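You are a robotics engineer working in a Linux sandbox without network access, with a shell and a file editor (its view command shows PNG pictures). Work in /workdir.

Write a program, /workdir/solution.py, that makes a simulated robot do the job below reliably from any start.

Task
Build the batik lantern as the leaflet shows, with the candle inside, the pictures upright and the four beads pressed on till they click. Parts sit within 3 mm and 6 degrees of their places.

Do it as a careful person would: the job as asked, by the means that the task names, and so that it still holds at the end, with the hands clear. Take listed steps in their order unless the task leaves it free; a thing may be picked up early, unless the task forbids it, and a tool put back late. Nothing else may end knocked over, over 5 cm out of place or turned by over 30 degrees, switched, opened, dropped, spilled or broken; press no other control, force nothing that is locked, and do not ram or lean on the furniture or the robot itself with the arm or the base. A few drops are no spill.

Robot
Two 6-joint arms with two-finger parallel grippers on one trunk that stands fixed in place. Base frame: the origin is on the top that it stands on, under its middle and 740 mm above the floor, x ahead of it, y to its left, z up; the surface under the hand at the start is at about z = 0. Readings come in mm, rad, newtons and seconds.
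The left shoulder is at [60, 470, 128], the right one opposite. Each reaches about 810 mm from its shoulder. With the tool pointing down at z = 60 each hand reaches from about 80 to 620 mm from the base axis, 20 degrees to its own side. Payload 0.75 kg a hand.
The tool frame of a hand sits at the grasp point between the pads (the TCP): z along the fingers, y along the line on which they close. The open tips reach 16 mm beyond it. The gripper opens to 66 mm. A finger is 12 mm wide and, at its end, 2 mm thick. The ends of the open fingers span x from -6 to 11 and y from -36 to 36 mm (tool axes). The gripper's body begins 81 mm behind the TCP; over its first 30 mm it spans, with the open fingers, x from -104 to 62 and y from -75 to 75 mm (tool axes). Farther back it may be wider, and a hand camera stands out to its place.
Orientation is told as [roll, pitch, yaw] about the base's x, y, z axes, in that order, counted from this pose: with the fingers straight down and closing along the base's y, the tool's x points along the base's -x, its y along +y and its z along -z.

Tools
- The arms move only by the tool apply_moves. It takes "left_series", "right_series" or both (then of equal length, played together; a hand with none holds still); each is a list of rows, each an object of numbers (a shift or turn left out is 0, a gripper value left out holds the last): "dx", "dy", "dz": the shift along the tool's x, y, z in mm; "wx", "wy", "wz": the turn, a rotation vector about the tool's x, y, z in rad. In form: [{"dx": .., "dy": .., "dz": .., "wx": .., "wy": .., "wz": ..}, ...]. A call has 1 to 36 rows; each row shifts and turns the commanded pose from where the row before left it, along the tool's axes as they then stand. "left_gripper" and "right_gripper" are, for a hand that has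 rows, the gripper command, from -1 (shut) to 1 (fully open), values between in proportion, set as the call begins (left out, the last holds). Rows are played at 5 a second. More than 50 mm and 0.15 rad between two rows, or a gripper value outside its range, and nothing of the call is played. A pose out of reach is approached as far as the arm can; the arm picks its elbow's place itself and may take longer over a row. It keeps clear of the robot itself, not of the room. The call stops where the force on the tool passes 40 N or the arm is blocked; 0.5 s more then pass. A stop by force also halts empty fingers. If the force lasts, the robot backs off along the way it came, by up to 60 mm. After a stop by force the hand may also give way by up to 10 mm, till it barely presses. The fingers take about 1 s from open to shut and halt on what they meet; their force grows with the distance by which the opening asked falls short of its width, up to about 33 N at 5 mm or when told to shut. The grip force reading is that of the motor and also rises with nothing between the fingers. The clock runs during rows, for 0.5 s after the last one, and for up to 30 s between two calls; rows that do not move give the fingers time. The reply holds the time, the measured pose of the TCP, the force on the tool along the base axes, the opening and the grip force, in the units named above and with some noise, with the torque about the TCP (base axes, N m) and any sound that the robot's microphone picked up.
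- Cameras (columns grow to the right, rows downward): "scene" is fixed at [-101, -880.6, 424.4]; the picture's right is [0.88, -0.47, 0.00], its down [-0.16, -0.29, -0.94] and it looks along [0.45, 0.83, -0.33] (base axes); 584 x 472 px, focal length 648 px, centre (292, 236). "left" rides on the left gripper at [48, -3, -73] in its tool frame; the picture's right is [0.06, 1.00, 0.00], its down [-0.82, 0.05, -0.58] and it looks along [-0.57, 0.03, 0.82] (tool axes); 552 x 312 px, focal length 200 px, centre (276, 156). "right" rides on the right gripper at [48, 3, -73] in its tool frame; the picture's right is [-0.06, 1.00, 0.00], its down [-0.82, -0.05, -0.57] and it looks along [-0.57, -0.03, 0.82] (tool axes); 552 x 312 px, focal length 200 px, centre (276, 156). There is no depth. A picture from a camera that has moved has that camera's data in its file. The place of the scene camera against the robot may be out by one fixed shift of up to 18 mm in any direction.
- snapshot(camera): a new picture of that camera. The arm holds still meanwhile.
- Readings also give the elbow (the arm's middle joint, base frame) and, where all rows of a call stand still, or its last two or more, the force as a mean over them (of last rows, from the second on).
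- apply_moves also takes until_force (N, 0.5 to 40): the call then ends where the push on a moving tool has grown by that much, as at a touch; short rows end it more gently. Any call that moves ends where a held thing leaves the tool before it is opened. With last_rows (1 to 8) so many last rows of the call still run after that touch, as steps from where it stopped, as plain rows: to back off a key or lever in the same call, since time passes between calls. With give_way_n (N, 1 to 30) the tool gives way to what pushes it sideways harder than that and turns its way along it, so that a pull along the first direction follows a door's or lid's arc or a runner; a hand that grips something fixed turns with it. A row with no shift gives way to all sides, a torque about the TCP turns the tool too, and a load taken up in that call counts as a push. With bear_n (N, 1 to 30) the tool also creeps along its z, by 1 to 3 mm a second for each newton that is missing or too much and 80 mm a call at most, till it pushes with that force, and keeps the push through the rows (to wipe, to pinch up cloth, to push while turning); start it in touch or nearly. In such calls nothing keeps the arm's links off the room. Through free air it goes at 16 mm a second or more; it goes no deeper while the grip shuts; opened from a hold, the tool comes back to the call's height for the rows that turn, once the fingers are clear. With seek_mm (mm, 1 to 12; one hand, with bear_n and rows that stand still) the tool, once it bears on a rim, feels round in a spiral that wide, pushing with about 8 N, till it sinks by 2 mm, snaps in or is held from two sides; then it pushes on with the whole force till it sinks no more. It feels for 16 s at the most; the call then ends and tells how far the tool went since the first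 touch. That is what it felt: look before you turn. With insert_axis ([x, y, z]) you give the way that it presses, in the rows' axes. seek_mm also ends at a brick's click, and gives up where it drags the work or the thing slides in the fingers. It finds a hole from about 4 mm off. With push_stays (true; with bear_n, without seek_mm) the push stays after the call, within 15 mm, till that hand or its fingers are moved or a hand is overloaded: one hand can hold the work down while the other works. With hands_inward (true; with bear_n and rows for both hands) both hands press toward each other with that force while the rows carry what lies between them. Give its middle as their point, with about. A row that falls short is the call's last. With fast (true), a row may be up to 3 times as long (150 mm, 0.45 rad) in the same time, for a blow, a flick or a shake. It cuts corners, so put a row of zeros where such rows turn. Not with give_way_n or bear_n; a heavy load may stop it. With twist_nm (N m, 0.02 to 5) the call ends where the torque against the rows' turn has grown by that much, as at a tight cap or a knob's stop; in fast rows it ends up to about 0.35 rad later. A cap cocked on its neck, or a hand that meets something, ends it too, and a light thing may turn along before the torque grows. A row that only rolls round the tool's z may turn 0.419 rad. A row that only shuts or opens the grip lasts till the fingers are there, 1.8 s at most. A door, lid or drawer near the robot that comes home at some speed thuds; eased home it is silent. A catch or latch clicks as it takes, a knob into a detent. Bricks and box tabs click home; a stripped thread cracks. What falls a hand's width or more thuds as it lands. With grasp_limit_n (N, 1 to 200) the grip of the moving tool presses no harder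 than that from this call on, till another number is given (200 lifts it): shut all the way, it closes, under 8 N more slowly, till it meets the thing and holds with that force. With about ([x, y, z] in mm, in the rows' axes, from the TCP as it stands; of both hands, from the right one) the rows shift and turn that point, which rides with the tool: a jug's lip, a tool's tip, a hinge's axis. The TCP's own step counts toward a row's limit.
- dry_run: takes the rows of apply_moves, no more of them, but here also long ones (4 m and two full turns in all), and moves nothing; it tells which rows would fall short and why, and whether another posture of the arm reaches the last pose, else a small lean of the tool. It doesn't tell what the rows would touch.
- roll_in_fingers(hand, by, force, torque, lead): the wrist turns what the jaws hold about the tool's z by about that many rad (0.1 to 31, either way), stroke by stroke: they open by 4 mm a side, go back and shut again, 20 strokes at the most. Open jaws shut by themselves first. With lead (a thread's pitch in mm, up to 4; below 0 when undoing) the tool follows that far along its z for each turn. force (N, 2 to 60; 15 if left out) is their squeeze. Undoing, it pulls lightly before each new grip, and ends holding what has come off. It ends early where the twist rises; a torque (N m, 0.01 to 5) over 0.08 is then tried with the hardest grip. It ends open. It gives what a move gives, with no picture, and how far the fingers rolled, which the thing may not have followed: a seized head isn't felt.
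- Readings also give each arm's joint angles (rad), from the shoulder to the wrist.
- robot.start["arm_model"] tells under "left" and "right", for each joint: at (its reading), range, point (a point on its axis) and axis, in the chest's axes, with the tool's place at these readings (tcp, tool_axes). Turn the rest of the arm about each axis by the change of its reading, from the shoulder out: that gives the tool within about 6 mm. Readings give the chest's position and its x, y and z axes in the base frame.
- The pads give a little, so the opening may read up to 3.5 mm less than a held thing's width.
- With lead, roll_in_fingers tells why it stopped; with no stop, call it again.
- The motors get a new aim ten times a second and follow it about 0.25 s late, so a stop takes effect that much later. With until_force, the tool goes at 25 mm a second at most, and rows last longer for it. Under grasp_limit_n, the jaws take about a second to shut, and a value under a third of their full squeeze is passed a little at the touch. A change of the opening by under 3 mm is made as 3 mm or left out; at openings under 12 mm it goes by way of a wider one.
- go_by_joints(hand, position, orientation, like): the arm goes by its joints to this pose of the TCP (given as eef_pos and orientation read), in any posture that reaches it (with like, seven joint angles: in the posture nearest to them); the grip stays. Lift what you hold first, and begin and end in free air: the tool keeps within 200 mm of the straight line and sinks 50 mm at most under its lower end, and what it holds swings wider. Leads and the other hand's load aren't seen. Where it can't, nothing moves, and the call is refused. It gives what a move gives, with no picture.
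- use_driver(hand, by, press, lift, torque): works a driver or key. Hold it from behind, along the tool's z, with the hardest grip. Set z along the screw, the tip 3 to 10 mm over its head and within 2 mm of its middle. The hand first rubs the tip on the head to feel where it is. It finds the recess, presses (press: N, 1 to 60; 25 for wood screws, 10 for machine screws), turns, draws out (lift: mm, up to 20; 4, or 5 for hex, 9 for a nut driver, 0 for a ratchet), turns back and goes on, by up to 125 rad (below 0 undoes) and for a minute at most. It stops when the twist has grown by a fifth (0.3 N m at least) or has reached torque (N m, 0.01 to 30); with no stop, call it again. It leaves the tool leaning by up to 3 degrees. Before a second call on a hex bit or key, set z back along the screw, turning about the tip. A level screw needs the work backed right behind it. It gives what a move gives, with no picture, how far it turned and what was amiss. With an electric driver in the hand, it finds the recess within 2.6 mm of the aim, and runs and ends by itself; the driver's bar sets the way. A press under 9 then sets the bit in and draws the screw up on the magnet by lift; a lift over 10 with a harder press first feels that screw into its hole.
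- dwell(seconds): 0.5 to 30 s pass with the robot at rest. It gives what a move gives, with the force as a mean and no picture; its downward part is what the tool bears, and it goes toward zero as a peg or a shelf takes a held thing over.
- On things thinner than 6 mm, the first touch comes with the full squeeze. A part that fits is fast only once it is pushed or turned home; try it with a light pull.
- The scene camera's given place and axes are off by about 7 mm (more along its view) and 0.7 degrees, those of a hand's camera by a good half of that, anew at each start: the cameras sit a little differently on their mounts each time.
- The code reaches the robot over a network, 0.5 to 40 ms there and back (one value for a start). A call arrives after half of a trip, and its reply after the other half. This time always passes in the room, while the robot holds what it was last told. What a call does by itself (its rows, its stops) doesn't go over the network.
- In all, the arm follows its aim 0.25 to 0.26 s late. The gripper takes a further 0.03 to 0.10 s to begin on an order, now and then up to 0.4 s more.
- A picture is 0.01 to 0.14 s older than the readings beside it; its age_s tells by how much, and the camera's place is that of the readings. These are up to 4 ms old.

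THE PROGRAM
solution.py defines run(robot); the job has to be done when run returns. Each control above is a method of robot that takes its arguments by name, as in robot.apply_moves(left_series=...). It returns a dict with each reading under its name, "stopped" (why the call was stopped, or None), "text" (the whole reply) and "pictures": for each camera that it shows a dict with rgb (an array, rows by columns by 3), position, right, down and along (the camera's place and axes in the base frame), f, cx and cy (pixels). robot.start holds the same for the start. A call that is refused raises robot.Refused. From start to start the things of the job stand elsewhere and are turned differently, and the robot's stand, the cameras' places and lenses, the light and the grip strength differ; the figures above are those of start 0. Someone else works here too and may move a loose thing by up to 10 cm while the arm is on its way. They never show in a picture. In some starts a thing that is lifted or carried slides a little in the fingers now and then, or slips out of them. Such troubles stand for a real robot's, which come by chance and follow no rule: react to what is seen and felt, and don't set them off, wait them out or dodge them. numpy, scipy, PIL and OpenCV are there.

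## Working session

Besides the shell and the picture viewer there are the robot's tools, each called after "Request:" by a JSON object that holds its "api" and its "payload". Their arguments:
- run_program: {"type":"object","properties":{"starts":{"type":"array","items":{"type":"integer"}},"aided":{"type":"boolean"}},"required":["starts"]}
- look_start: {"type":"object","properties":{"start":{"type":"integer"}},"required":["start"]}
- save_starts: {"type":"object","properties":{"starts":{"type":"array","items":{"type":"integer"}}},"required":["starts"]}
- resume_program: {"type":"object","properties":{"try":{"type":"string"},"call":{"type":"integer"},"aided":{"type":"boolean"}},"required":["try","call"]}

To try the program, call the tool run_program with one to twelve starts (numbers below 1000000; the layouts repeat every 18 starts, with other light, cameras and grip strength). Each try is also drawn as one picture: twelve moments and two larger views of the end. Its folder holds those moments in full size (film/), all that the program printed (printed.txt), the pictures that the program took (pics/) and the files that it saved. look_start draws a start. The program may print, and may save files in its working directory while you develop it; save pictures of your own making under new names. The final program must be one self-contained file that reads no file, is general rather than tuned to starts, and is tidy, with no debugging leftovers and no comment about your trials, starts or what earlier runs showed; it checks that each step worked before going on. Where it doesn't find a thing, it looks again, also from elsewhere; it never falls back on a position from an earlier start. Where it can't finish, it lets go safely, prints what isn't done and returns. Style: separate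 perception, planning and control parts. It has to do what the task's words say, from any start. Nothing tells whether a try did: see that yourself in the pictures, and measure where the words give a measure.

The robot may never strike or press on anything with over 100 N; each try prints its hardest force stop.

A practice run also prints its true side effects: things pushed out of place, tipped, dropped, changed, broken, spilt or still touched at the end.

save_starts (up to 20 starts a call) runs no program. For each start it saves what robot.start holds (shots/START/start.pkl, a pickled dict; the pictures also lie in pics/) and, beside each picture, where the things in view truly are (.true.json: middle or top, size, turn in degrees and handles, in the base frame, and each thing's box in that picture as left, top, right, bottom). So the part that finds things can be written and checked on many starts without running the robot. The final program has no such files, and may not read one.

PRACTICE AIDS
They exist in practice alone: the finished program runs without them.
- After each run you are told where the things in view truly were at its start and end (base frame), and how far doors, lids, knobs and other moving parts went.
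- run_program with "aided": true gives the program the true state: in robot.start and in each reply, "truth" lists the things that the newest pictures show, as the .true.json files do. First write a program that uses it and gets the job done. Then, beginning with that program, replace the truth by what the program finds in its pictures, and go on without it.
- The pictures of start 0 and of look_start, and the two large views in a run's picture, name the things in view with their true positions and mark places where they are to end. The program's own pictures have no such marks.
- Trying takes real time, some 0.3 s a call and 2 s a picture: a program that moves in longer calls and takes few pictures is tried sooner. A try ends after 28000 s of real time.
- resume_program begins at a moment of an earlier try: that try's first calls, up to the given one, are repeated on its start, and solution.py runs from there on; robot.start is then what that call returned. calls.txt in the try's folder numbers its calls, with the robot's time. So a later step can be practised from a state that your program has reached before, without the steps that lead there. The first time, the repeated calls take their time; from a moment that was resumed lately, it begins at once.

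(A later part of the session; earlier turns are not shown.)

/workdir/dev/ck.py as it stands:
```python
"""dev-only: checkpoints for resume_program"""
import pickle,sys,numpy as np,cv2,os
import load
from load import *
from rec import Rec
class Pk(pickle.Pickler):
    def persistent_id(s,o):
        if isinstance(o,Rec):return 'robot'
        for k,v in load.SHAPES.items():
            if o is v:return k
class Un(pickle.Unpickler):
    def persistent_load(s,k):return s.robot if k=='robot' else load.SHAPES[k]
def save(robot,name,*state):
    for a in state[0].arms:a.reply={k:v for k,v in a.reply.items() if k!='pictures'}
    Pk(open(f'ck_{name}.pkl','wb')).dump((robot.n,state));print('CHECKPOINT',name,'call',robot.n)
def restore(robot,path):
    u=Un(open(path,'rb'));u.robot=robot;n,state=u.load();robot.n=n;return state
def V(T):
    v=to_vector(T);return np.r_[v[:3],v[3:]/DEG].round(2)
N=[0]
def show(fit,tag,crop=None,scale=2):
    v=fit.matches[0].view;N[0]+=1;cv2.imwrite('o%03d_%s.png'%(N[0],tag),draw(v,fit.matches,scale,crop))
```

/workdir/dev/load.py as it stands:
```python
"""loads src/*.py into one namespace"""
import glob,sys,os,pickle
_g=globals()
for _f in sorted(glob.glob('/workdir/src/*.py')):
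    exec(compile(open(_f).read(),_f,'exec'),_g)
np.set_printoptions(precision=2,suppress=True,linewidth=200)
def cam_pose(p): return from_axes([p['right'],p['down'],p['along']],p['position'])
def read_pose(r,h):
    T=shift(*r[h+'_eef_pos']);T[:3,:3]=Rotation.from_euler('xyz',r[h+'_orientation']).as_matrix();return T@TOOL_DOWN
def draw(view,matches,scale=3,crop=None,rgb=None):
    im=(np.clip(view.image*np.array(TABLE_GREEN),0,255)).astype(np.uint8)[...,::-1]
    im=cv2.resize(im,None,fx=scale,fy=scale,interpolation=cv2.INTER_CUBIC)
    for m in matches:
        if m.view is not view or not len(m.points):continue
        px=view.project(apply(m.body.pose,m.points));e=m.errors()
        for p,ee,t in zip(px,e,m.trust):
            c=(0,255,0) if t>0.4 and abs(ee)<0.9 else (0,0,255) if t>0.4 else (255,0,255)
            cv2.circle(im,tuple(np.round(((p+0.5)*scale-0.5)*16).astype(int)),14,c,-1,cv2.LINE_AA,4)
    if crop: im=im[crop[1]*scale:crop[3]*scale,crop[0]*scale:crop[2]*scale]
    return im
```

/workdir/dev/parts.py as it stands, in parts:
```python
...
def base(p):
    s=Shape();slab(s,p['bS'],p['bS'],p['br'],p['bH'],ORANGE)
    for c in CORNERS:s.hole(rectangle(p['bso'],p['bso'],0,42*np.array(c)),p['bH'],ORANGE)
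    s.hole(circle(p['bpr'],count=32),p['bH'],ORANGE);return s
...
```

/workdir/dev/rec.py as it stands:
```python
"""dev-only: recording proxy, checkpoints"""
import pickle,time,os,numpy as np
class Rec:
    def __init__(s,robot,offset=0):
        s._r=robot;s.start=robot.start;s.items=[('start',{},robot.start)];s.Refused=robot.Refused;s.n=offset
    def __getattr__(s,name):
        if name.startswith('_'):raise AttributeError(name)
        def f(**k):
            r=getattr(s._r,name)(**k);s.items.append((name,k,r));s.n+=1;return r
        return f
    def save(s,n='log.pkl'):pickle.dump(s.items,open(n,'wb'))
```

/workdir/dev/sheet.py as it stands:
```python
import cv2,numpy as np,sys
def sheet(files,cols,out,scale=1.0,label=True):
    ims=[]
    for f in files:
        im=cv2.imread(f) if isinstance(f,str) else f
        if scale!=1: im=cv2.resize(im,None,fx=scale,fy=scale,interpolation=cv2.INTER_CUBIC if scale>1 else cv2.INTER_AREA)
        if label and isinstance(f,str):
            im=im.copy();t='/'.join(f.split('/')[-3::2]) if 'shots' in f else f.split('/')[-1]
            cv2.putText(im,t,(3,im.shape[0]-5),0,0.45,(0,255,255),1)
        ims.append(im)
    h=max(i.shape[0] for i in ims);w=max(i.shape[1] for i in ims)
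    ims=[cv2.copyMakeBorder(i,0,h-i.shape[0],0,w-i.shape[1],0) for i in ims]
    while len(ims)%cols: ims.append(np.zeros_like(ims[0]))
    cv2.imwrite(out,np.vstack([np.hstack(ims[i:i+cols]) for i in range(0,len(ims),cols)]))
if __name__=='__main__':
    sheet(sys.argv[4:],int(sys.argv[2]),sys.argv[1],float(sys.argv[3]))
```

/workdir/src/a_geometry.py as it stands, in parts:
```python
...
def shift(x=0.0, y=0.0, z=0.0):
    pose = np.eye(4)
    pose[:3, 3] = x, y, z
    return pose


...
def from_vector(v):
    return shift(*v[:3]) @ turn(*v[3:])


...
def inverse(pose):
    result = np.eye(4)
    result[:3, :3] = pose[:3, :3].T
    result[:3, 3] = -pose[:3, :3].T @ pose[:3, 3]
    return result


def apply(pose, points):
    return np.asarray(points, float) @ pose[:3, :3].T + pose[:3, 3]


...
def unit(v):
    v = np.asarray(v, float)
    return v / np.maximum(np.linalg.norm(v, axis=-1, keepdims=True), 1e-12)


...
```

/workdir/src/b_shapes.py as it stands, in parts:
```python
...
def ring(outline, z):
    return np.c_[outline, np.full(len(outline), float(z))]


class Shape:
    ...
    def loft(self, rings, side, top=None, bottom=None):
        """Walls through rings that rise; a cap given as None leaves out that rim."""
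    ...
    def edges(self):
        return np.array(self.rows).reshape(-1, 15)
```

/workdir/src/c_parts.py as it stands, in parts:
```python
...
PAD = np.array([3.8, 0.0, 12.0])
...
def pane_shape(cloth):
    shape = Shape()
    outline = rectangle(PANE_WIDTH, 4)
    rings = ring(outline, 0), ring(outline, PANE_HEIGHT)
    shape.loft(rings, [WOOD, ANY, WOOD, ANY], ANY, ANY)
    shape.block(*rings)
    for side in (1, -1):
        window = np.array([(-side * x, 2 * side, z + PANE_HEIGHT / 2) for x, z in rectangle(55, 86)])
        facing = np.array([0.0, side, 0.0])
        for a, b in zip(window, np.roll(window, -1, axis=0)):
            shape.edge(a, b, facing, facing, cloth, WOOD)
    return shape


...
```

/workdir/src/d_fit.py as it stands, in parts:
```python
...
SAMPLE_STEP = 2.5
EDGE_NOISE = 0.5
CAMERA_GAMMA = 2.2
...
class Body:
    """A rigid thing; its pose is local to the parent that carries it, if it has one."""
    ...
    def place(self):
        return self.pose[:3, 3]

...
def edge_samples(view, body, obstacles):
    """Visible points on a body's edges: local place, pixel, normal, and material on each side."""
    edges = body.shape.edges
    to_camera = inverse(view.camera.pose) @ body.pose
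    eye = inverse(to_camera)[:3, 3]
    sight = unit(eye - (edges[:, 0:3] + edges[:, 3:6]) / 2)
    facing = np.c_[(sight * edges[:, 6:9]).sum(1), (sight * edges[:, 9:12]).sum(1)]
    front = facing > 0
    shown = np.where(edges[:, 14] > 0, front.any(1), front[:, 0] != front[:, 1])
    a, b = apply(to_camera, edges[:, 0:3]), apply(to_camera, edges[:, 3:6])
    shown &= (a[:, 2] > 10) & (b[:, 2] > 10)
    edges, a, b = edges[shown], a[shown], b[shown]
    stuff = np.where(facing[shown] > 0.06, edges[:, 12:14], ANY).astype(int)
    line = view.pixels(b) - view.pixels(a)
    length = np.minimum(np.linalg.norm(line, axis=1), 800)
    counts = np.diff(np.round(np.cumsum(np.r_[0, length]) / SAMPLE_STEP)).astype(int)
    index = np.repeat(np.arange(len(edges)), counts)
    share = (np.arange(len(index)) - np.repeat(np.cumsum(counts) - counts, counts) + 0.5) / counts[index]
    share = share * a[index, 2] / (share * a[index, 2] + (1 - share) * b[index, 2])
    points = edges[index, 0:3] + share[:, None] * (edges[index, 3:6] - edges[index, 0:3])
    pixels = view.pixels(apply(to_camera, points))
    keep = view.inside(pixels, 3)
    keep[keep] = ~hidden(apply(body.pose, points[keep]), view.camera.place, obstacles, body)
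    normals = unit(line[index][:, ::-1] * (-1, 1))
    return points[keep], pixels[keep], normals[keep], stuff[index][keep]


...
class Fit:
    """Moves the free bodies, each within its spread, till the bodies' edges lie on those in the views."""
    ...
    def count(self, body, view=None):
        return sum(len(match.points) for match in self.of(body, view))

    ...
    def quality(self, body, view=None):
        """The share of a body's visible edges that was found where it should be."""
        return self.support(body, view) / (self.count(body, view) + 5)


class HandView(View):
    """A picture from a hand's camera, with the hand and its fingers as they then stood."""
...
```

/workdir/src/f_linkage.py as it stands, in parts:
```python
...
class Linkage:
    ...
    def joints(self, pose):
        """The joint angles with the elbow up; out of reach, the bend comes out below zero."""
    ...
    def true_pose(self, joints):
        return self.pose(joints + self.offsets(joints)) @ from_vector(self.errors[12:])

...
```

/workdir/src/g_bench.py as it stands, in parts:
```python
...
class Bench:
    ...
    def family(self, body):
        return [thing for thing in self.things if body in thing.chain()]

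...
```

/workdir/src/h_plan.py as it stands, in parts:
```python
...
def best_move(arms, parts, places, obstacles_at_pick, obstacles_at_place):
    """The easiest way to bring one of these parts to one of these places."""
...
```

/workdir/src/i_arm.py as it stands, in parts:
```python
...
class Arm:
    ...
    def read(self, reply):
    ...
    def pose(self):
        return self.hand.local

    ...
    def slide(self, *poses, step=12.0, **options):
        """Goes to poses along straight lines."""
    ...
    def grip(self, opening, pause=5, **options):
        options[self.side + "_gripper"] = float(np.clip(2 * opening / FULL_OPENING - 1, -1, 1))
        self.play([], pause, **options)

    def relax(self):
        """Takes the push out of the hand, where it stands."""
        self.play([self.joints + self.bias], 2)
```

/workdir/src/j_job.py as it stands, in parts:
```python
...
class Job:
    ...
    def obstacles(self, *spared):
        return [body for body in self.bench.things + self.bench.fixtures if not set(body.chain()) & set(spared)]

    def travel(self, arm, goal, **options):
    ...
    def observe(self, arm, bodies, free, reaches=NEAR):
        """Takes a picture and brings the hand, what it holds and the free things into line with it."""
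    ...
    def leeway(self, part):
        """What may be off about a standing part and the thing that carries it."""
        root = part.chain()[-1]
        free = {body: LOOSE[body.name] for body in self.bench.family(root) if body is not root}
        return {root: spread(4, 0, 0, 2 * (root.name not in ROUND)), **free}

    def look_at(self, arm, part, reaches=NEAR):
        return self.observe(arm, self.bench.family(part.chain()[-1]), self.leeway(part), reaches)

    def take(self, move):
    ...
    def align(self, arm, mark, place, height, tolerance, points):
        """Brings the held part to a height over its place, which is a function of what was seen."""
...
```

Request:
{"api": "run_program", "payload": {"starts": [1], "aided": true}}

```text
start 1: the program ran to its end; ended at 364 s after 207 calls; force stops 0; side effects: none; picture: runs/018_start1/film.png
truly, at the start (base frame, mm): lantern base middle [208.0, -10.0, 9.0], turned -175.0 degrees; battery candle middle [411.0, 285.0, 25.0], turned -9.0 degrees; grooved post middle [317.0, 269.0, 72.0], turned -88.0 degrees; grooved post middle [319.0, 214.0, 72.0], turned 2.0 degrees; grooved post middle [322.0, 159.0, 72.0], turned -88.0 degrees; grooved post middle [324.0, 104.0, 72.0], turned -178.0 degrees; flower pane middle [302.0, -249.0, 58.0], turned -105.0 degrees; flower pane middle [328.0, -360.0, 58.0], turned -105.0 degrees; fish pane middle [276.0, -346.0, 58.0], turned -105.0 degrees; fish pane middle [354.0, -263.0, 58.0], turned -105.0 degrees; lantern roof middle [106.0, -217.0, 22.0], turned 79.0 degrees; corner bead middle [260.0, 94.0, 9.0], turned -150.0 degrees; corner bead middle [202.0, 286.0, 9.0], turned 179.0 degrees; corner bead middle [459.0, -36.0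, 9.0], turned -70.0 degrees; corner bead middle [387.0, -97.0, 9.0], turned 166.0 degrees; post rack middle [321.0, 186.0, 8.0], turned -88.0 degrees
truly, at the end (base frame, mm): lantern base middle [201.0, -33.0, 9.0], turned -160.0 degrees; battery candle middle [201.0, -34.0, 31.0], turned -81.0 degrees; grooved post middle [226.0, 20.0, 72.0], turned -160.0 degrees; grooved post middle [147.0, -9.0, 72.0], turned -70.0 degrees; grooved post middle [255.0, -58.0, 72.0], turned 110.0 degrees; grooved post middle [176.0, -87.0, 72.0], turned 20.0 degrees; flower pane middle [302.0, -249.0, 58.0], turned -105.0 degrees; flower pane middle [328.0, -360.0, 58.0], turned -105.0 degrees; fish pane middle [276.0, -346.0, 58.0], turned -105.0 degrees; fish pane middle [354.0, -263.0, 58.0], turned -105.0 degrees; lantern roof middle [106.0, -217.0, 22.0], turned 79.0 degrees; corner bead middle [260.0, 94.0, 9.0], turned -150.0 degrees; corner bead middle [202.0, 286.0, 9.0], turned 179.0 degrees; corner bead middle [459.0, -36.0, 9.0], turned -70.0 degrees; corner bead middle [387.0, -97.0, 9.0], turned 166.0 degrees; post rack middle [321.0, 186.0, 8.0], turned -88.0 degrees
41.   26.    0.    0.    0. ] 0.6976232429999953
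seat [ 3.97 -0.28 11.62  0.21 -0.22 -0.36] 0.9850631463723104 41.9
seat [ 3.97 -0.28 11.62  0.21 -0.22 -0.35] 0.9852692904537671 [199.61 -31.25  17.24  -0.22   0.05  19.95]
[199.5  -31.1    1.96  -0.36   0.11  20.41] -0.46
[199.78 -30.51   0.05  -0.04  -0.06  20.27] 0.4
[199.77 -30.16  -0.16   0.07  -0.04  20.27] 8.21
[200.55 -30.7   -0.     0.    -0.    20.46] 0.985340625564487
CHECKPOINT base call 69
0.21610984286230805 left [ 3.8  0.  34.   0.   0.   0. ] 1.0607156149999994
candle seat [ 2.87  0.   12.87  0.06  3.16 -0.1 ] 0.79 [-1.92  2.67 32.79  1.04  3.76  0.35]
  aligned [ 0.47  0.1  15.31 -0.76 -0.43  0.91] 2 2.1
      [ 1.01  0.25 11.2 ] 2.29
      [1.23 0.   7.09] 2.51
      [1.35 0.05 5.89] 2.2
      [ 1.82  0.   -0.42] 2.28
  after [-0.4   0.07 -0.06 -0.   -0.    0.  ] 0.69
CHECKPOINT candle call 94
0.4160939849319442 left [ -0.    -2.09  92.41  -6.28  -6.28 -89.84] 0.2939840310000008
post seat [ 3.53 -0.05 10.67  0.88 -0.54 -0.28] 0.75 [-2.32  0.34 33.37  0.17  0.32 -0.23]
  aligned [-0.18 -0.05 16.12  0.16  0.02 -0.12] 14 -2.38
      [0.28 0.67 7.24] 2.06
      [0.28 0.67 7.14] -1.2
      [0.02 0.68 0.13] 2.14
  after [ 0.28 -0.02  0.02  0.02 -0.19 -0.2 ] 0.91
0.41585592391908777 left [ -2.09   0.    92.41  12.56  -0.   179.56] 0.3674023660000003
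post seat [ 3.66 -0.01 11.93 -0.36 -0.39 -0.1 ] 0.76 [-1.47 -3.04 34.83 -0.58 -0.22  0.23]
  aligned [-0.54 -0.1  16.04  0.09  0.11  0.1 ] 2 2.22
      [ 0.65 -0.24 10.95] 2.26
      [-0.25 -0.14  8.04] 2.75
      [ 0.02 -0.3   4.54] 2.09
      [ 0.11 -0.37 -0.16] 3.96
  after [ 0.08 -0.15 -0.    0.01  0.   -0.06] 0.87
0.5284659576724287 left [ 0.   3.8 92.   0.   0.  90. ] 0.3288878290000028
post seat [ 3.61  0.12 12.84 -0.27 -0.38  0.14] 0.72 [ 0.07  2.52 31.38  0.98  0.49  0.1 ]
  aligned [-0.43  0.09 13.97 -0.08  0.23 -0.03] 2 2.2
      [-0.56 -0.41 11.06] 2.14
      [-0.02  0.31  7.48] 2.37
      [-0.11  0.01  3.07] 2.52
      [ 0.3  -0.26 -0.05] 6.01
  after [ 0.04 -0.05 -0.02  0.02 -0.22  0.25] 0.87
0.1690415349209439 left [ 0.   3.8 92.   0.   0.  90. ] 0.22770407299999817
post seat [ 3.52  0.1  12.56 -0.2  -0.44 -0.08] 0.79 [-1.36  2.88 33.49  0.22  0.63  0.38]
  aligned [ 0.14  0.22 15.65  0.1   0.1   0.04] 10 -0.22
      [ 0.74  0.7  12.07] 0.56
      [ 0.61  1.   10.58] 4.83
      [-0.08  0.86  4.2 ] 2.71
      [0.12 1.18 1.29] 2.46
      [ 0.31  1.61 -0.11] 14.87
  after [ 0.1   0.01 -0.03 -0.03 -0.07  0.18] 0.82
CHECKPOINT posts call 207
```

```bash
cd /workdir && ls runs/018_start1/o0* | xargs -n1 basename | tr '\n' ' '; python dev/sheet.py v/s1.png 3 0.47 runs/018_start1/o00[1-7]*.png runs/018_start1/o01[5-6]*.png
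```

```text
o001_base.png o002_cand_far.png o003_cand.png o004_after.png o005_post_far.png o006_post.png o007_after.png o008_post_far.png o009_post.png o010_after.png o011_post_far.png o012_post.png o013_after.png o014_post_far.png o015_post.png o016_after.png 
```

View /workdir/v/s1.png

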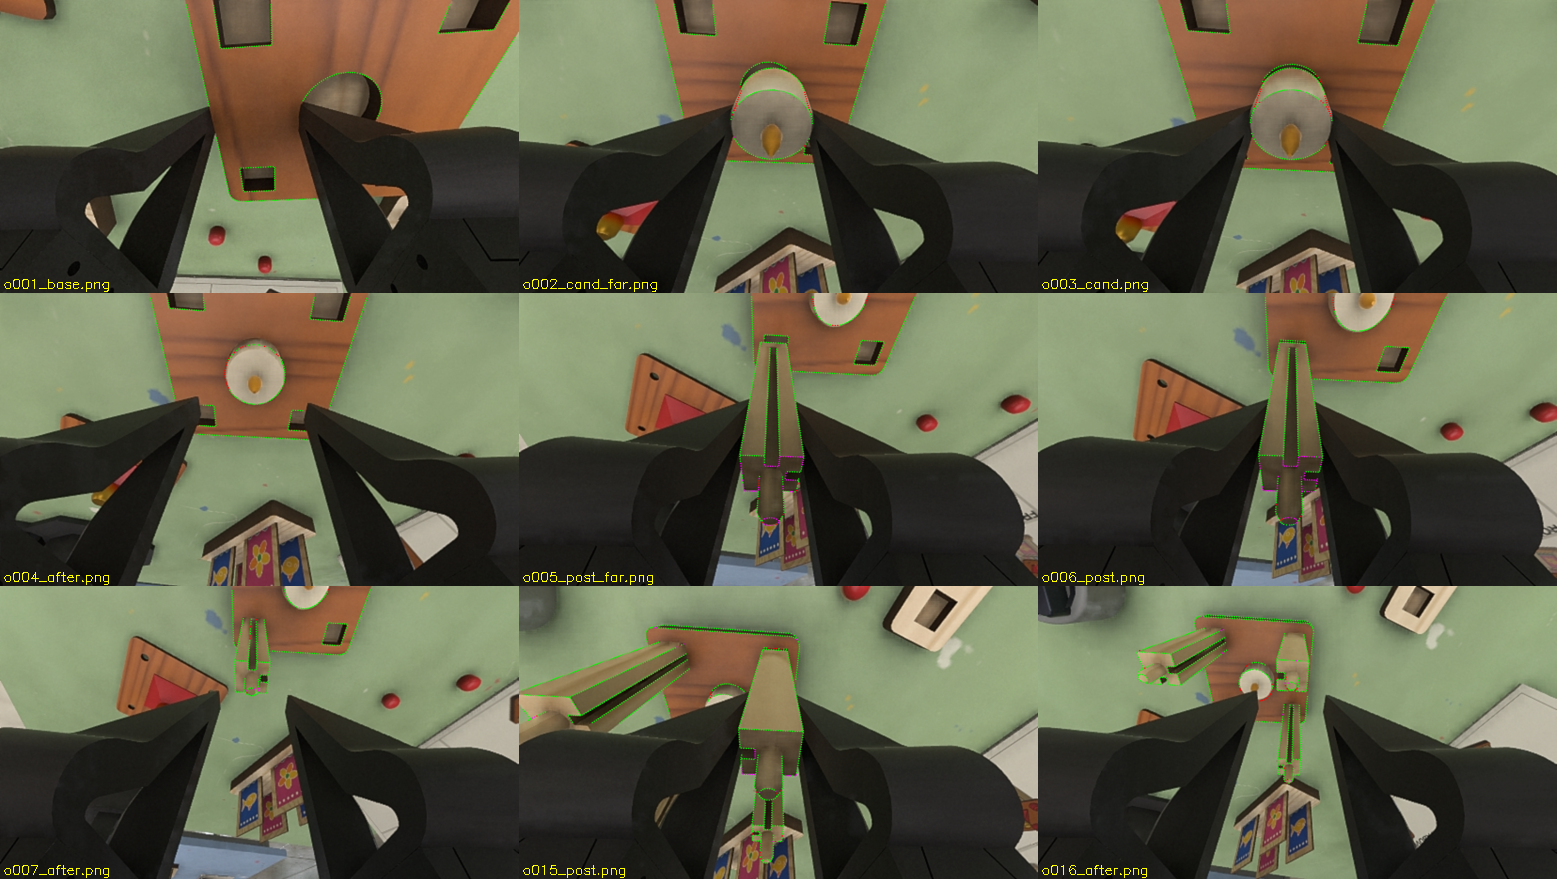

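```bash
cd /workdir && cat > solution.py <<'E'
import sys,time
sys.path.insert(0,'/workdir/dev')
from ck import *
def run(robot):
    robot=Rec(robot)
    try: go(robot)
    finally: robot.save()
def go(robot):
    J,=restore(robot,'/workdir/runs/018_start1/ck_posts.pkl');B=J.bench;base=B.one('base')
    parts=B.all('flower pane')
    mv=best_move(J.arms,parts,[base.pose@l for l in SLOTS],J.obstacles(),[b for b in J.obstacles(*parts) if b is not base]);print(mv.cost,mv.arm.side,V(mv.hold@TOOL_DOWN))
    local=inverse(base.pose)@mv.place;a,part=mv.arm,mv.part;place=lambda:base.pose@local;rel=lambda:V(inverse(place())@part.pose)
    J.take(mv);print(a.opening);f=J.observe(a,[],{});show(f,'lift');print('seat',V(a.seat.local),f.quality(part))
    rim=HANDLING[part.name].rim
    J.travel(a,shift(z=rim+APPROACH)@place()@mv.hold,pause=3);f=J.look_at(a,base,WIDE);show(f,'far');print(part.name,'seat',V(a.seat.local),round(f.quality(part),2),rel())
    for p in B.all('post'):print(V(inverse(local)@p.local),round(f.quality(p),2),f.count(p))
    a.slide(shift(z=rim+12)@place()@inverse(part.pose)@a.pose)
    f=J.align(a,base,place,rim+3,0.5,np.array([[-36.5,0,0],[36.5,0,0]]));show(f,'near');print('aligned',rel(),V(a.seat.local))
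    for p in B.all('post'):print(V(inverse(local)@p.local),round(f.quality(p),2),f.count(p))
    save(robot,'pane',J,local)
E
```

```text
(no output)
```

Request:
{"api": "resume_program", "payload": {"try": "018_start1", "call": 207, "aided": true}}

```text
start 1: the program ran to its end; ended at 396 s after 24 calls; force stops 0; side effects: batik lantern pane is still touched; picture: runs/019_start1/film.png
truly, at the start (base frame, mm): lantern base middle [208.0, -10.0, 9.0], turned -175.0 degrees; battery candle middle [411.0, 285.0, 25.0], turned -9.0 degrees; grooved post middle [317.0, 269.0, 72.0], turned -88.0 degrees; grooved post middle [319.0, 214.0, 72.0], turned 2.0 degrees; grooved post middle [322.0, 159.0, 72.0], turned -88.0 degrees; grooved post middle [324.0, 104.0, 72.0], turned -178.0 degrees; flower pane middle [302.0, -249.0, 58.0], turned -105.0 degrees; flower pane middle [328.0, -360.0, 58.0], turned -105.0 degrees; fish pane middle [276.0, -346.0, 58.0], turned -105.0 degrees; fish pane middle [354.0, -263.0, 58.0], turned -105.0 degrees; lantern roof middle [106.0, -217.0, 22.0], turned 79.0 degrees; corner bead middle [260.0, 94.0, 9.0], turned -150.0 degrees; corner bead middle [202.0, 286.0, 9.0], turned 179.0 degrees; corner bead middle [459.0, -36.0, 9.0], turned -70.0 degrees; corner bead middle [387.0, -97.0, 9.0], turned 166.0 degrees; post rack middle [321.0, 186.0, 8.0], turned -88.0 degrees
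truly, at the end (base frame, mm): lantern base middle [201.0, -33.0, 9.0], turned -160.0 degrees; battery candle middle [201.0, -34.0, 31.0], turned -81.0 degrees; grooved post middle [226.0, 20.0, 72.0], turned -160.0 degrees; grooved post middle [147.0, -9.0, 72.0], turned -70.0 degrees; grooved post middle [255.0, -59.0, 72.0], turned 110.0 degrees; grooved post middle [176.0, -87.0, 72.0], turned 20.0 degrees; flower pane middle [240.0, -20.0, 177.0], turned -70.0 degrees; flower pane middle [328.0, -360.0, 58.0], turned -105.0 degrees; fish pane middle [276.0, -345.0, 58.0], turned -105.0 degrees; fish pane middle [355.0, -263.0, 58.0], turned -105.0 degrees; lantern roof middle [106.0, -217.0, 22.0], turned 79.0 degrees; corner bead middle [260.0, 94.0, 9.0], turned -150.0 degrees; corner bead middle [202.0, 286.0, 9.0], turned 179.0 degrees; corner bead middle [459.0, -36.0, 9.0], turned -70.0 degrees; corner bead middle [387.0, -97.0, 9.0], turned 166.0 degrees; post rack middle [321.0, 186.0, 8.0], turned -88.0 degrees
0.4034113572664768 right [  2.52   0.   110.83   0.    -6.     0.  ]
2.9
seat [ 3.39  0.1  10.8  -0.56  1.07  0.21] 0.8568271636962891
flower pane seat [ 2.59 -0.16 12.72  0.96 -1.13 -0.03] 0.82 [  3.18  -2.01 126.68  -1.12  -0.46  -0.97]
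[ 41.98   0.04 -12.03  -0.04  -0.05  90.37] 0.77 52
[ 41.74  83.85 -11.89  -0.01  -0.04 179.87] 0.9 152
[-41.9   -0.22 -11.84   0.08  -0.12  -0.15] 0.81 22
[-42.04  83.82 -11.96   0.03  -0.22 -90.28] 0.37 3
aligned [ -0.32   0.3  106.29   0.07   0.1   -0.11] [ 2.61 -0.19 13.16  1.07 -1.96 -0.09]
[ 41.91   0.27 -12.04  -0.21  -0.27  89.79] 0.72 22
[ 41.69  83.62 -11.75  -0.36   0.37 179.9 ] 0.91 163
[-42.15  -0.3  -11.79  -0.14  -0.98  -0.54] 0.64 41
[-42.17  83.83 -11.96   0.24  -0.41 -90.23] 0.84 44
CHECKPOINT pane call 231
```

```bash
cd /workdir && python dev/sheet.py v/s1.png 1 1 runs/019_start1/o00*.png
```

```text
(no output)
```

View /workdir/v/s1.png

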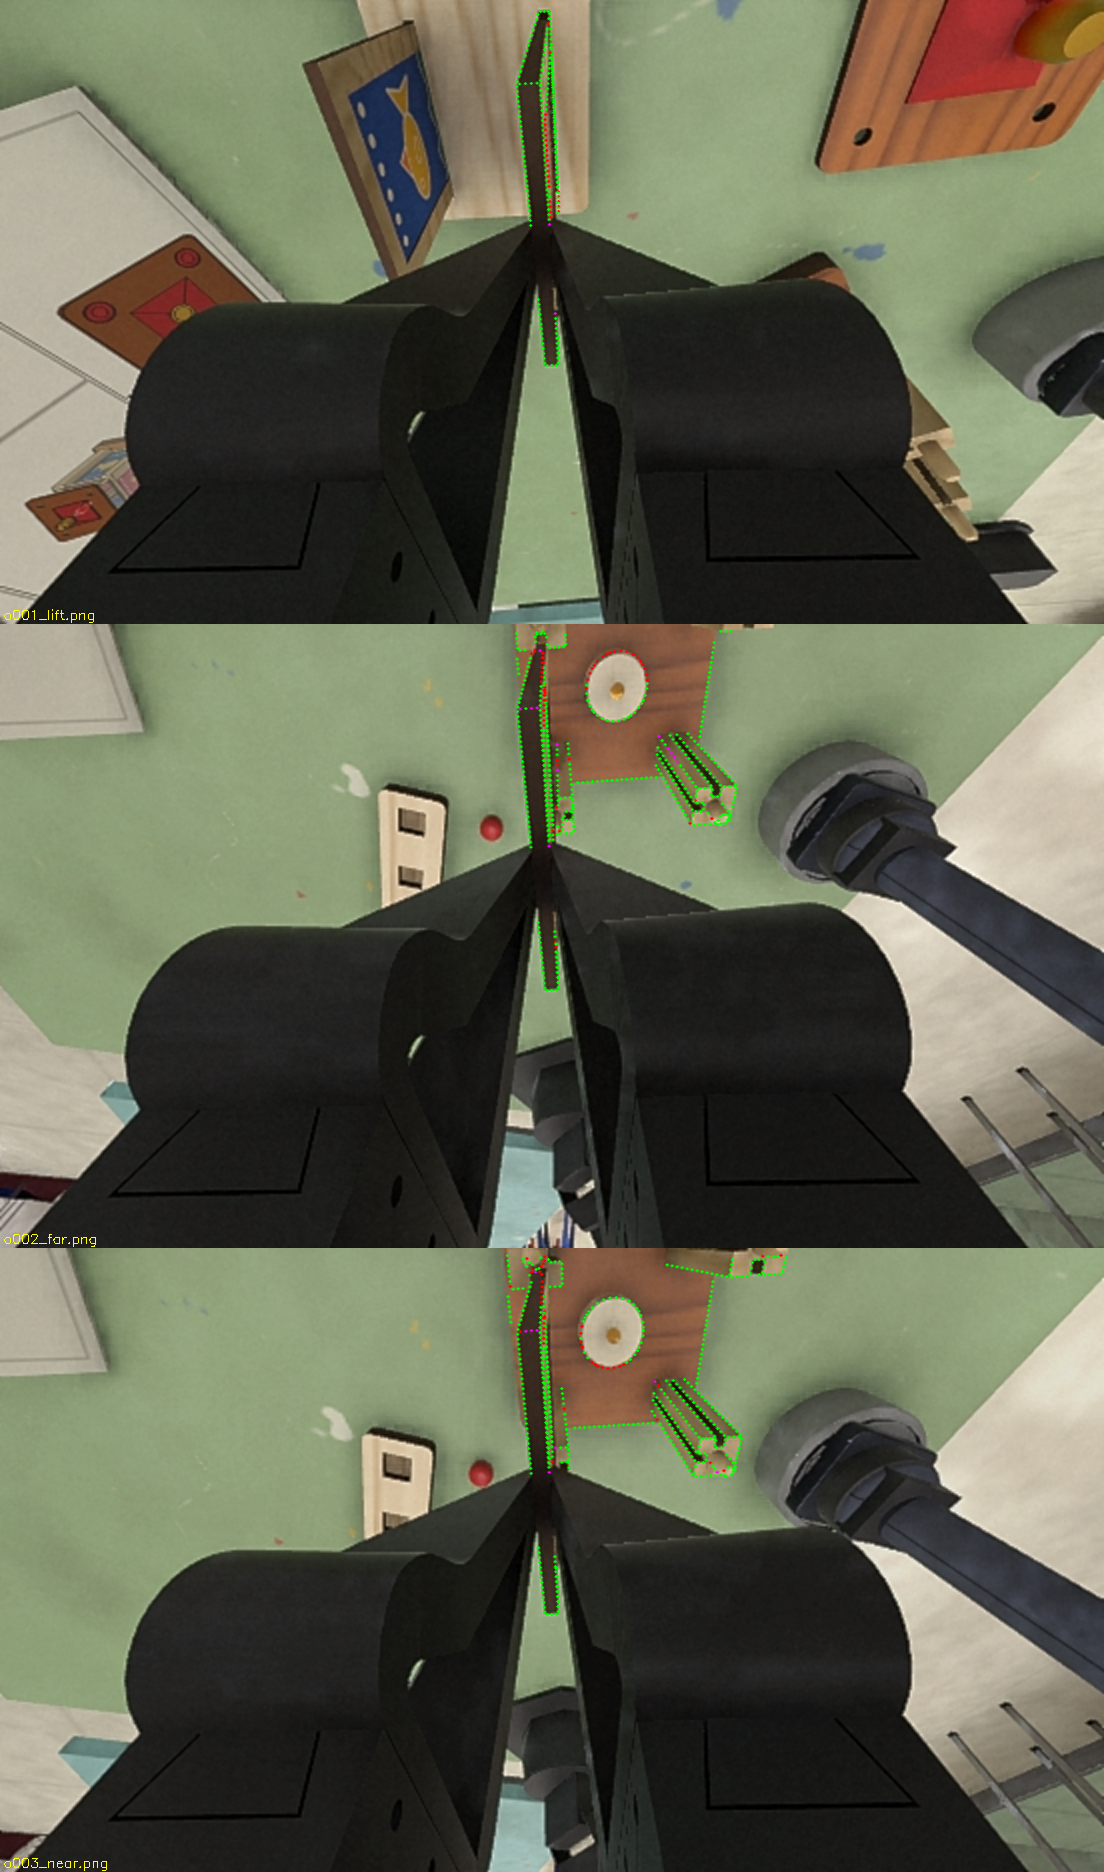

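```bash
cd /workdir && python - <<'E'
import cv2,glob,numpy as np
F=sorted(glob.glob('runs/019_start1/pics/*right.png'));print(F)
ims=[cv2.resize(cv2.imread(f)[0:125,240:305],None,fx=6,fy=6,interpolation=cv2.INTER_CUBIC) for f in (F[2],F[3],F[4],F[-1])]
cv2.imwrite('v/a.png',np.clip(np.hstack(ims)*1.25,0,255))
E
```

```text
['runs/019_start1/pics/241_right.png', 'runs/019_start1/pics/243_right.png', 'runs/019_start1/pics/249_right.png', 'runs/019_start1/pics/251_right.png', 'runs/019_start1/pics/254_right.png', 'runs/019_start1/pics/256_right.png', 'runs/019_start1/pics/258_right.png', 'runs/019_start1/pics/260_right.png', 'runs/019_start1/pics/262_right.png'][ WARN:0@0.229] global loadsave.cpp:1063 imwrite_ Unsupported depth image for selected encoder is fallbacked to CV_8U.
```

View /workdir/v/a.png

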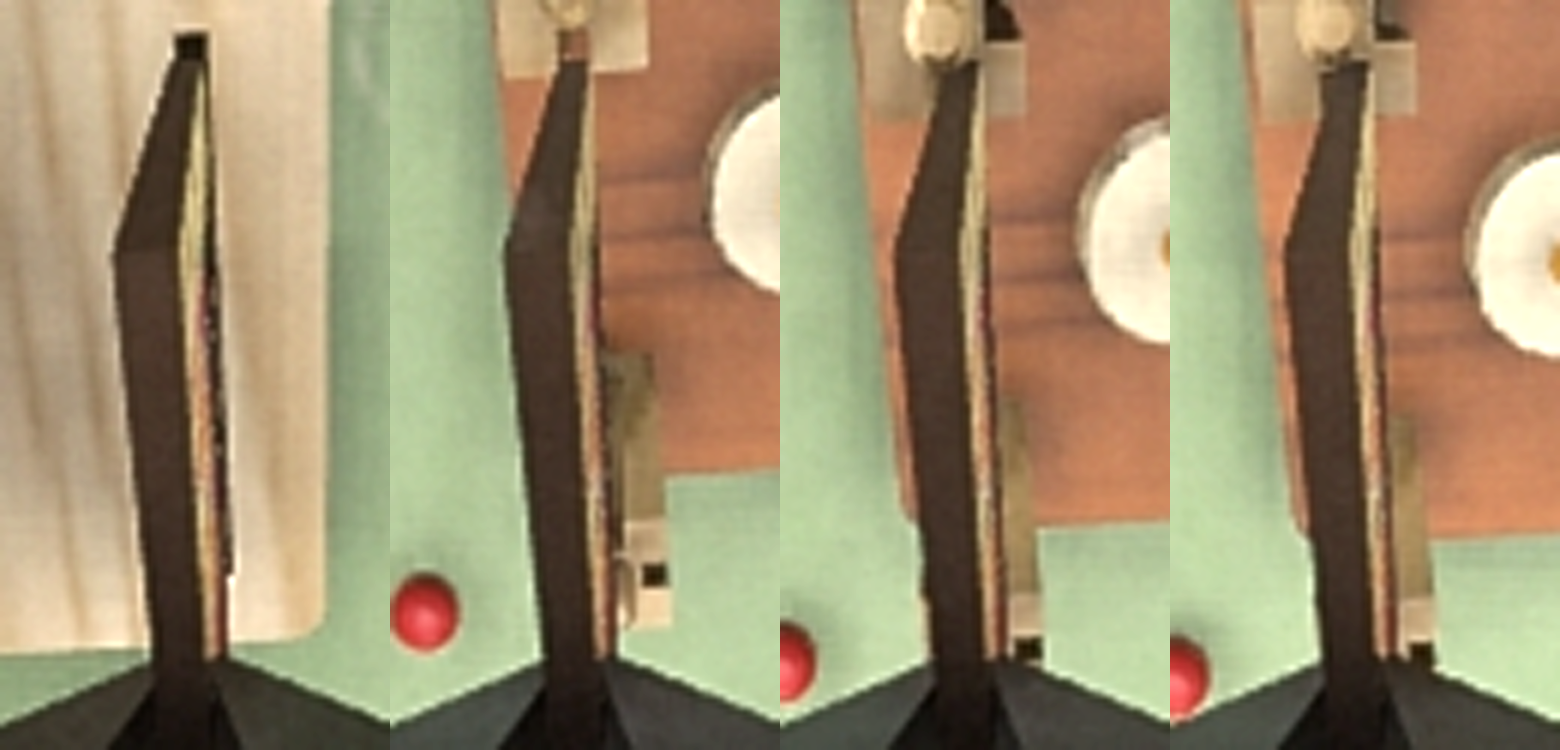

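```bash
cd /workdir && python - <<'E'
p='src/d_fit.py';s=open(p).read()
s=s.replace("shown = np.where(edges[:, 14] > 0, front.any(1), front[:, 0] != front[:, 1])","shown = np.where(edges[:, 14] > 0, facing.max(1) > GRAZING, front[:, 0] != front[:, 1])")
s=s.replace("stuff = np.where(facing[shown] > 0.06,","stuff = np.where(facing[shown] > GRAZING,")
s=s.replace("EDGE_NOISE = 0.5","GRAZING = 0.07\nEDGE_NOISE = 0.5")
open(p,'w').write(s)
p='src/c_parts.py';s=open(p).read()
s=s.replace("shape.loft(rings, [WOOD, ANY, WOOD, ANY], ANY, ANY)","shape.loft(rings, [WOOD, BURNT, WOOD, BURNT], BURNT, BURNT)")
open(p,'w').write(s)
E
cat >> dev/ck.py <<'E'
def views_of(run,J):
    """offline: (call, arm, view, reply) for each snapshot in a run's log"""
    out=[];last=None
    for i,(n,k,r) in enumerate(pickle.load(open(f'/workdir/runs/{run}/log.pkl','rb'))):
        if 'left_eef_pos' in r:last=r
        if n=='snapshot':
            a=J.arms[k['camera']=='right'];q=a.linkage.joints(read_pose(last,a.side))
            out.append((i,a,HandView(r['pictures'][a.side],a.linkage,q,Body('hand',local=a.linkage.true_pose(q)),a.mount,last[a.side+'_opening']),last))
    return out
class Dummy:pass
E
cat > dev/t17.py <<'E'
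import sys;sys.path.insert(0,'/workdir/dev')
from ck import *
J,local=restore(Dummy(),'runs/019_start1/ck_pane.pkl');ims=[]
for i,a,v,r in views_of('019_start1',J)[2:]:
    a.seat.parent=v.hand;a.seat.local=shift(*PAD)
    f=Fit([v],[a.held],{a.seat:SEAT_LEEWAY},[a.held],NEAR);m=f.matches[0]
    print(i,V(a.seat.local),round(f.quality(a.held),2),f.count(a.held),apply(inverse(v.hand.pose)@a.held.pose,[[-36.5,0,0],[36.5,0,0]]).ravel())
    ims.append(draw(v,f.matches,4,(245,0,295,190)))
cv2.imwrite('v/a.png',np.hstack(ims))
E
python dev/t17.py
```

```text
11 [ 3.05  0.03 11.76 -0.05 -0.21  0.03] 0.92 118 [ 49.3    0.13 106.07 -23.33   0.1  113.43]
13 [ 3.04  0.03 11.7   0.05 -0.18  0.07] 0.91 118 [ 49.35   0.   105.98 -23.27  -0.09 113.39]
16 [ 3.02  0.03 11.5   0.07  0.22  0.11] 0.9 119 [ 49.98  -0.   105.47 -22.59  -0.15 113.37]
18 [ 3.06  0.06 11.1  -0.05  0.9   0.15] 0.9 120 [ 51.12   0.28 104.51 -21.35   0.09 113.27]
20 [ 3.04  0.04 11.46  0.02  0.3   0.1 ] 0.89 119 [ 50.13   0.1  105.36 -22.43  -0.04 113.37]
22 [ 3.01  0.06 11.18  0.01  0.74  0.12] 0.9 120 [ 50.83   0.14 104.72 -21.66  -0.01 113.29]
24 [ 3.11  0.07 11.17 -0.03  0.66  0.14] 0.9 120 [ 50.79   0.24 104.78 -21.72   0.07 113.24]
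```

View /workdir/v/a.png

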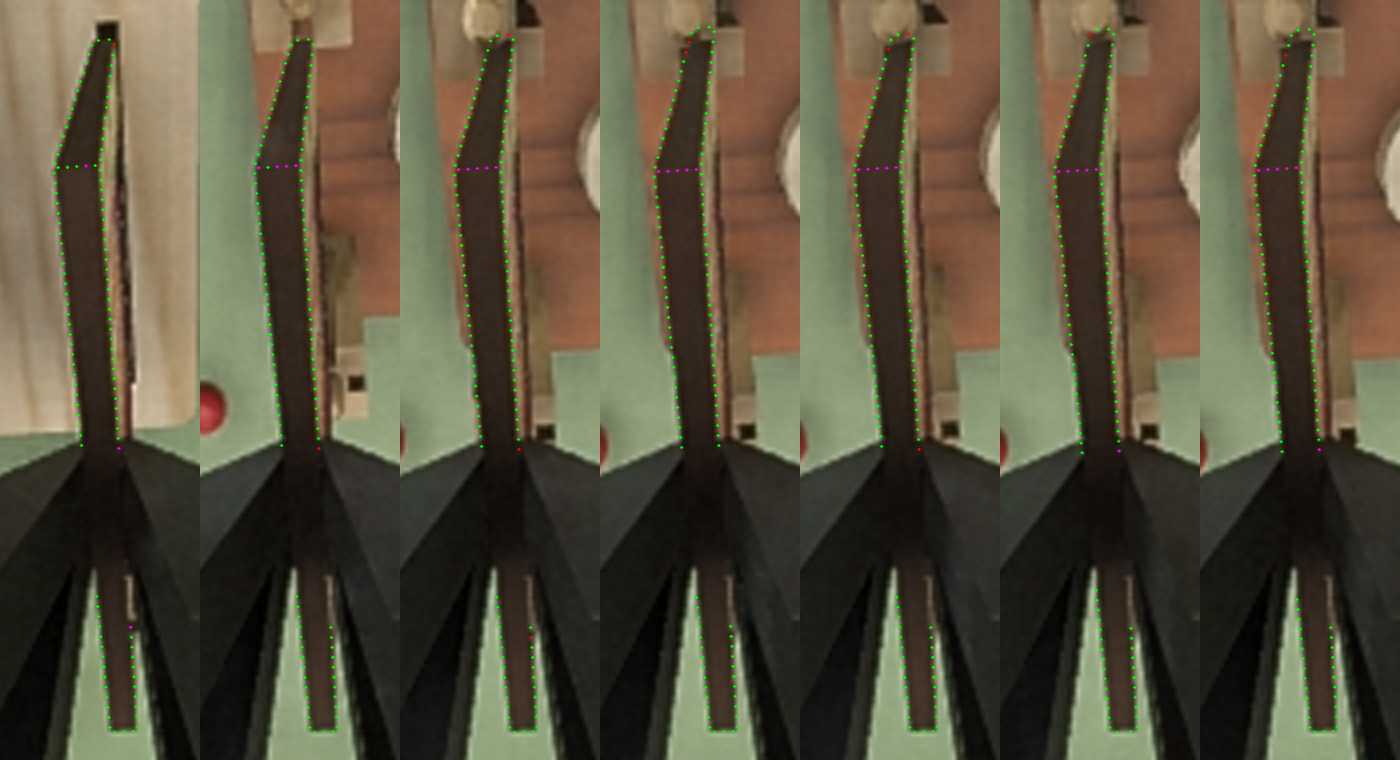

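```bash
cd /workdir && cat > solution.py <<'E'
import sys,time
sys.path.insert(0,'/workdir/dev')
from ck import *
def run(robot):
    robot=Rec(robot)
    try: go(robot)
    finally: robot.save()
def go(robot):
    J,local=restore(robot,'/workdir/runs/019_start1/ck_pane.pkl');B=J.bench;base=B.one('base');a=J.arms[1];part=a.held
    a.seat.local=from_vector(np.array([3.05,.03,11.73,0,-.2*DEG,.05*DEG]))
    for p in B.all('post'):p.local=min(SOCKETS,key=lambda S:gap(S,p.local)[0])
    place=lambda:base.pose@local;rim=HANDLING[part.name].rim;rel=lambda:V(inverse(shift(z=rim)@place())@part.pose)
    to=lambda x,y,z:place()@shift(x,y,rim+z)@inverse(part.pose)@a.pose
    look=lambda:J.observe(a,B.family(base),{**J.leeway(base),a.seat:np.zeros(6)})
    rng=np.random.default_rng(1)
    for t in range(12):
        off=rng.uniform(-.8,.8,2)
        a.slide(to(*off,26))
        for p in B.all('post'):p.local=min(SOCKETS,key=lambda S:gap(S,p.local)[0])
        f=J.look_at(a,base);s=V(a.seat.local)
        a.slide(to(*off,10));a.slide(to(*off,3))
        f=look();r0=rel()
        a.slide(shift(z=-6)@a.pose,free=False,pause=2);r1=rel();F=a.push
        f=look();r2=rel();show(f,'try',(200,0,400,130),4)
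        print(s[[0,2,3,4]],r0[[0,1,2,5]],'read',r1[:3],'seen',r2[:3],F)
        a.slide(shift(z=5-rel()[2])@a.pose,free=False,step=3)
E
```

```text
(no output)
```

Request:
{"api": "resume_program", "payload": {"try": "019_start1", "call": 231, "aided": true}}

```text
start 1: the program ran to its end; ended at 480 s after 96 calls; force stops 0; side effects: batik lantern pane is still touched; picture: runs/020_start1/film.png
truly, at the start (base frame, mm): lantern base middle [208.0, -10.0, 9.0], turned -175.0 degrees; battery candle middle [411.0, 285.0, 25.0], turned -9.0 degrees; grooved post middle [317.0, 269.0, 72.0], turned -88.0 degrees; grooved post middle [319.0, 214.0, 72.0], turned 2.0 degrees; grooved post middle [322.0, 159.0, 72.0], turned -88.0 degrees; grooved post middle [324.0, 104.0, 72.0], turned -178.0 degrees; flower pane middle [302.0, -249.0, 58.0], turned -105.0 degrees; flower pane middle [328.0, -360.0, 58.0], turned -105.0 degrees; fish pane middle [276.0, -346.0, 58.0], turned -105.0 degrees; fish pane middle [354.0, -263.0, 58.0], turned -105.0 degrees; lantern roof middle [106.0, -217.0, 22.0], turned 79.0 degrees; corner bead middle [260.0, 94.0, 9.0], turned -150.0 degrees; corner bead middle [202.0, 286.0, 9.0], turned 179.0 degrees; corner bead middle [459.0, -36.0, 9.0], turned -70.0 degrees; corner bead middle [387.0, -97.0, 9.0], turned 166.0 degrees; post rack middle [321.0, 186.0, 8.0], turned -88.0 degrees
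truly, at the end (base frame, mm): lantern base middle [201.0, -33.0, 9.0], turned -160.0 degrees; battery candle middle [201.0, -34.0, 31.0], turned -81.0 degrees; grooved post middle [226.0, 20.0, 72.0], turned -160.0 degrees; grooved post middle [147.0, -9.0, 72.0], turned -70.0 degrees; grooved post middle [255.0, -58.0, 72.0], turned 110.0 degrees; grooved post middle [176.0, -87.0, 72.0], turned 20.0 degrees; flower pane middle [242.0, -19.0, 180.0], turned -70.0 degrees; flower pane middle [328.0, -360.0, 58.0], turned -105.0 degrees; fish pane middle [276.0, -345.0, 58.0], turned -105.0 degrees; fish pane middle [355.0, -263.0, 58.0], turned -105.0 degrees; lantern roof middle [106.0, -217.0, 22.0], turned 79.0 degrees; corner bead middle [260.0, 94.0, 9.0], turned -150.0 degrees; corner bead middle [202.0, 286.0, 9.0], turned 179.0 degrees; corner bead middle [459.0, -36.0, 9.0], turned -70.0 degrees; corner bead middle [387.0, -97.0, 9.0], turned 166.0 degrees; post rack middle [321.0, 186.0, 8.0], turned -88.0 degrees
[ 3.1  11.68  0.08 -0.26] [-0.13  1.39  2.27  0.  ] read [0.01 1.12 0.83] seen [-0.28  1.26  1.28] 6.46
[ 3.01 11.71  0.06 -0.14] [-1.39 -0.43  1.66 -0.08] read [ 0.09 -1.66 -2.12] seen [-0.91 -0.96 -1.93] 3.27
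[ 3.02 11.74  0.08 -0.12] [-1.1  -0.19  3.02 -0.35] read [-0.64 -0.13 -2.58] seen [-1.11 -0.26 -2.76] 3.29
[ 3.06 11.72  0.11 -0.18] [ 0.9  -1.22  3.99  0.06] read [ 1.44 -1.22  0.69] seen [ 0.85 -1.29  0.72] 4.46
[ 3.05 11.71  0.12 -0.18] [-0.17 -0.16  2.35 -0.09] read [-0.09  0.26 -3.44] seen [-0.22 -0.05 -3.63] 3.14
[ 3.07 11.71  0.08 -0.21] [ 0.79 -0.48  2.96 -0.01] read [ 1.18 -0.61 -2.04] seen [ 0.72 -0.69 -1.92] 3.41
[ 3.08 11.7   0.08 -0.2 ] [-0.49  0.51  3.24  0.01] read [-0.71  0.73 -2.96] seen [-0.76  0.59 -3.02] 3.38
[ 3.03 11.73  0.12 -0.17] [-1.17  0.08  2.72  0.02] read [-1.95  1.03 -3.79] seen [-1.73  0.66 -4.16] 3.38
[ 3.12 11.29 -0.07  0.48] [-1.13 -0.88  4.04 -0.32] read [-1.41 -0.73 -2.64] seen [-1.34 -0.6  -2.62] 3.13
[ 3.04 11.71  0.07 -0.17] [-0.96 -0.3   2.34 -0.1 ] read [-0.72 -1.63 -3.27] seen [-0.77 -1.1  -3.23] 3.55
[ 3.01 11.73  0.09 -0.14] [ 0.92  0.36  2.72 -0.21] read [ 0.67  0.49 -3.68] seen [ 0.43  0.34 -3.56] 3.44
[ 3.05 11.71  0.11 -0.18] [-1.91 -1.44  2.23 -0.26] read [-1.08 -1.98  0.9 ] seen [-1.61 -1.95  1.02] 5.7
```

```bash
cd /workdir && cat > solution.py <<'E'
import sys,time
sys.path.insert(0,'/workdir/dev')
from ck import *
def run(robot):
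    robot=Rec(robot)
    try: go(robot)
    finally: robot.save()
def align(J,a,base,place,h,tol,pts,frozen,blind):
    for _ in range(8):
        a.slide(shift(z=h)@place()@inverse(a.held.pose)@a.pose)
        off=lambda:apply(inverse(place())@a.held.pose,pts)-pts
        if np.abs(off()[:,:2]).max()>tol+.3:continue
        f=None if blind else J.observe(a,J.bench.family(base),{**J.leeway(base),**({a.seat:np.zeros(6)} if frozen else {})})
        if np.abs(off()[:,:2]).max()<tol and abs(off()[:,2].min()-h)<2:break
    return f
def put(J,mv,base,local,rim,pts,tol=0.6):
    a,part=mv.arm,mv.part;place=lambda:base.pose@local
    rel=lambda:V(inverse(place())@part.pose);blind=part.name=='roof'
    T=shift(z=rim+APPROACH)@place()@mv.hold
    J.travel(a,shift(*110*unit((a.linkage.shoulder-T[:3,3])*(1,1,0)))@T if blind else T,pause=3);f=J.look_at(a,base,WIDE);show(f,part.name[:4]+'_far');print(part.name,'seat',V(a.seat.local),round(f.quality(part),2),f.count(base),rel())
    if blind:a.slide(T)
    a.slide(shift(z=rim+10)@place()@inverse(part.pose)@a.pose)
    for t in range(5):
        n=a.robot.n;f=align(J,a,base,place,rim+3.5,tol,pts,'pane' in part.name,blind);print('  aligned',rel(),a.robot.n-n,a.push)
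        if blind:f=J.observe(a,[],{})
        if f:show(f,part.name[:4])
        if part.name=='bead':return
        T=a.pose;d=0;out=[]
        for k in range(30):
            h=rel()[2];d+=6 if h>rim-5 else min(14,max(h-2,3))
            a.slide(shift(z=-d)@T,free=False);h=rel()[2];out.append((*rel()[:3].round(1).tolist(),a.push))
            if h<0.5 or a.push>7:break
        print(out)
        if h<2:break
        a.slide(shift(z=rim+7-h)@a.pose,free=False)
    a.relax();a.grip(HANDLING[part.name].opening);a.held=None;part.parent,part.local=base,local
    a.slide(shift(z=HANDLING[part.name].above+20)@a.pose);f=J.look_at(a,base);show(f,'after');print('  after',rel(),round(f.quality(part),2))
def go(robot):
    J,=restore(robot,'/workdir/runs/018_start1/ck_posts.pkl');B=J.bench;base=B.one('base')
    def do(parts,locals_,pts):
        parts=[p for p in parts if p.parent is not base]
        mv=best_move(J.arms,parts,[base.pose@l for l in locals_],J.obstacles(),[b for b in J.obstacles(*parts) if b is not base]);print(round(mv.cost,2),mv.arm.side,V(mv.hold@TOOL_DOWN))
        local=inverse(base.pose)@mv.place
        J.take(mv);put(J,mv,base,local,HANDLING[mv.part.name].rim,pts);return local
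    E=np.array([[-36.5,0,0],[36.5,0,0]])
    for k,kind in[(0,'flower'),(2,'flower'),(1,'fish'),(3,'fish')]:do(B.all(kind+' pane'),[SLOTS[k]],E)
    save(robot,'panes',J)
    do(B.all('roof'),[shift(z=122.5)],ring(CORNERS,0));save(robot,'roof',J)
    local=do(B.all('bead'),[shift(*c,128.5) for c in CORNERS],np.zeros((1,3)));save(robot,'bead',J,local)
E
```

```text
(no output)
```

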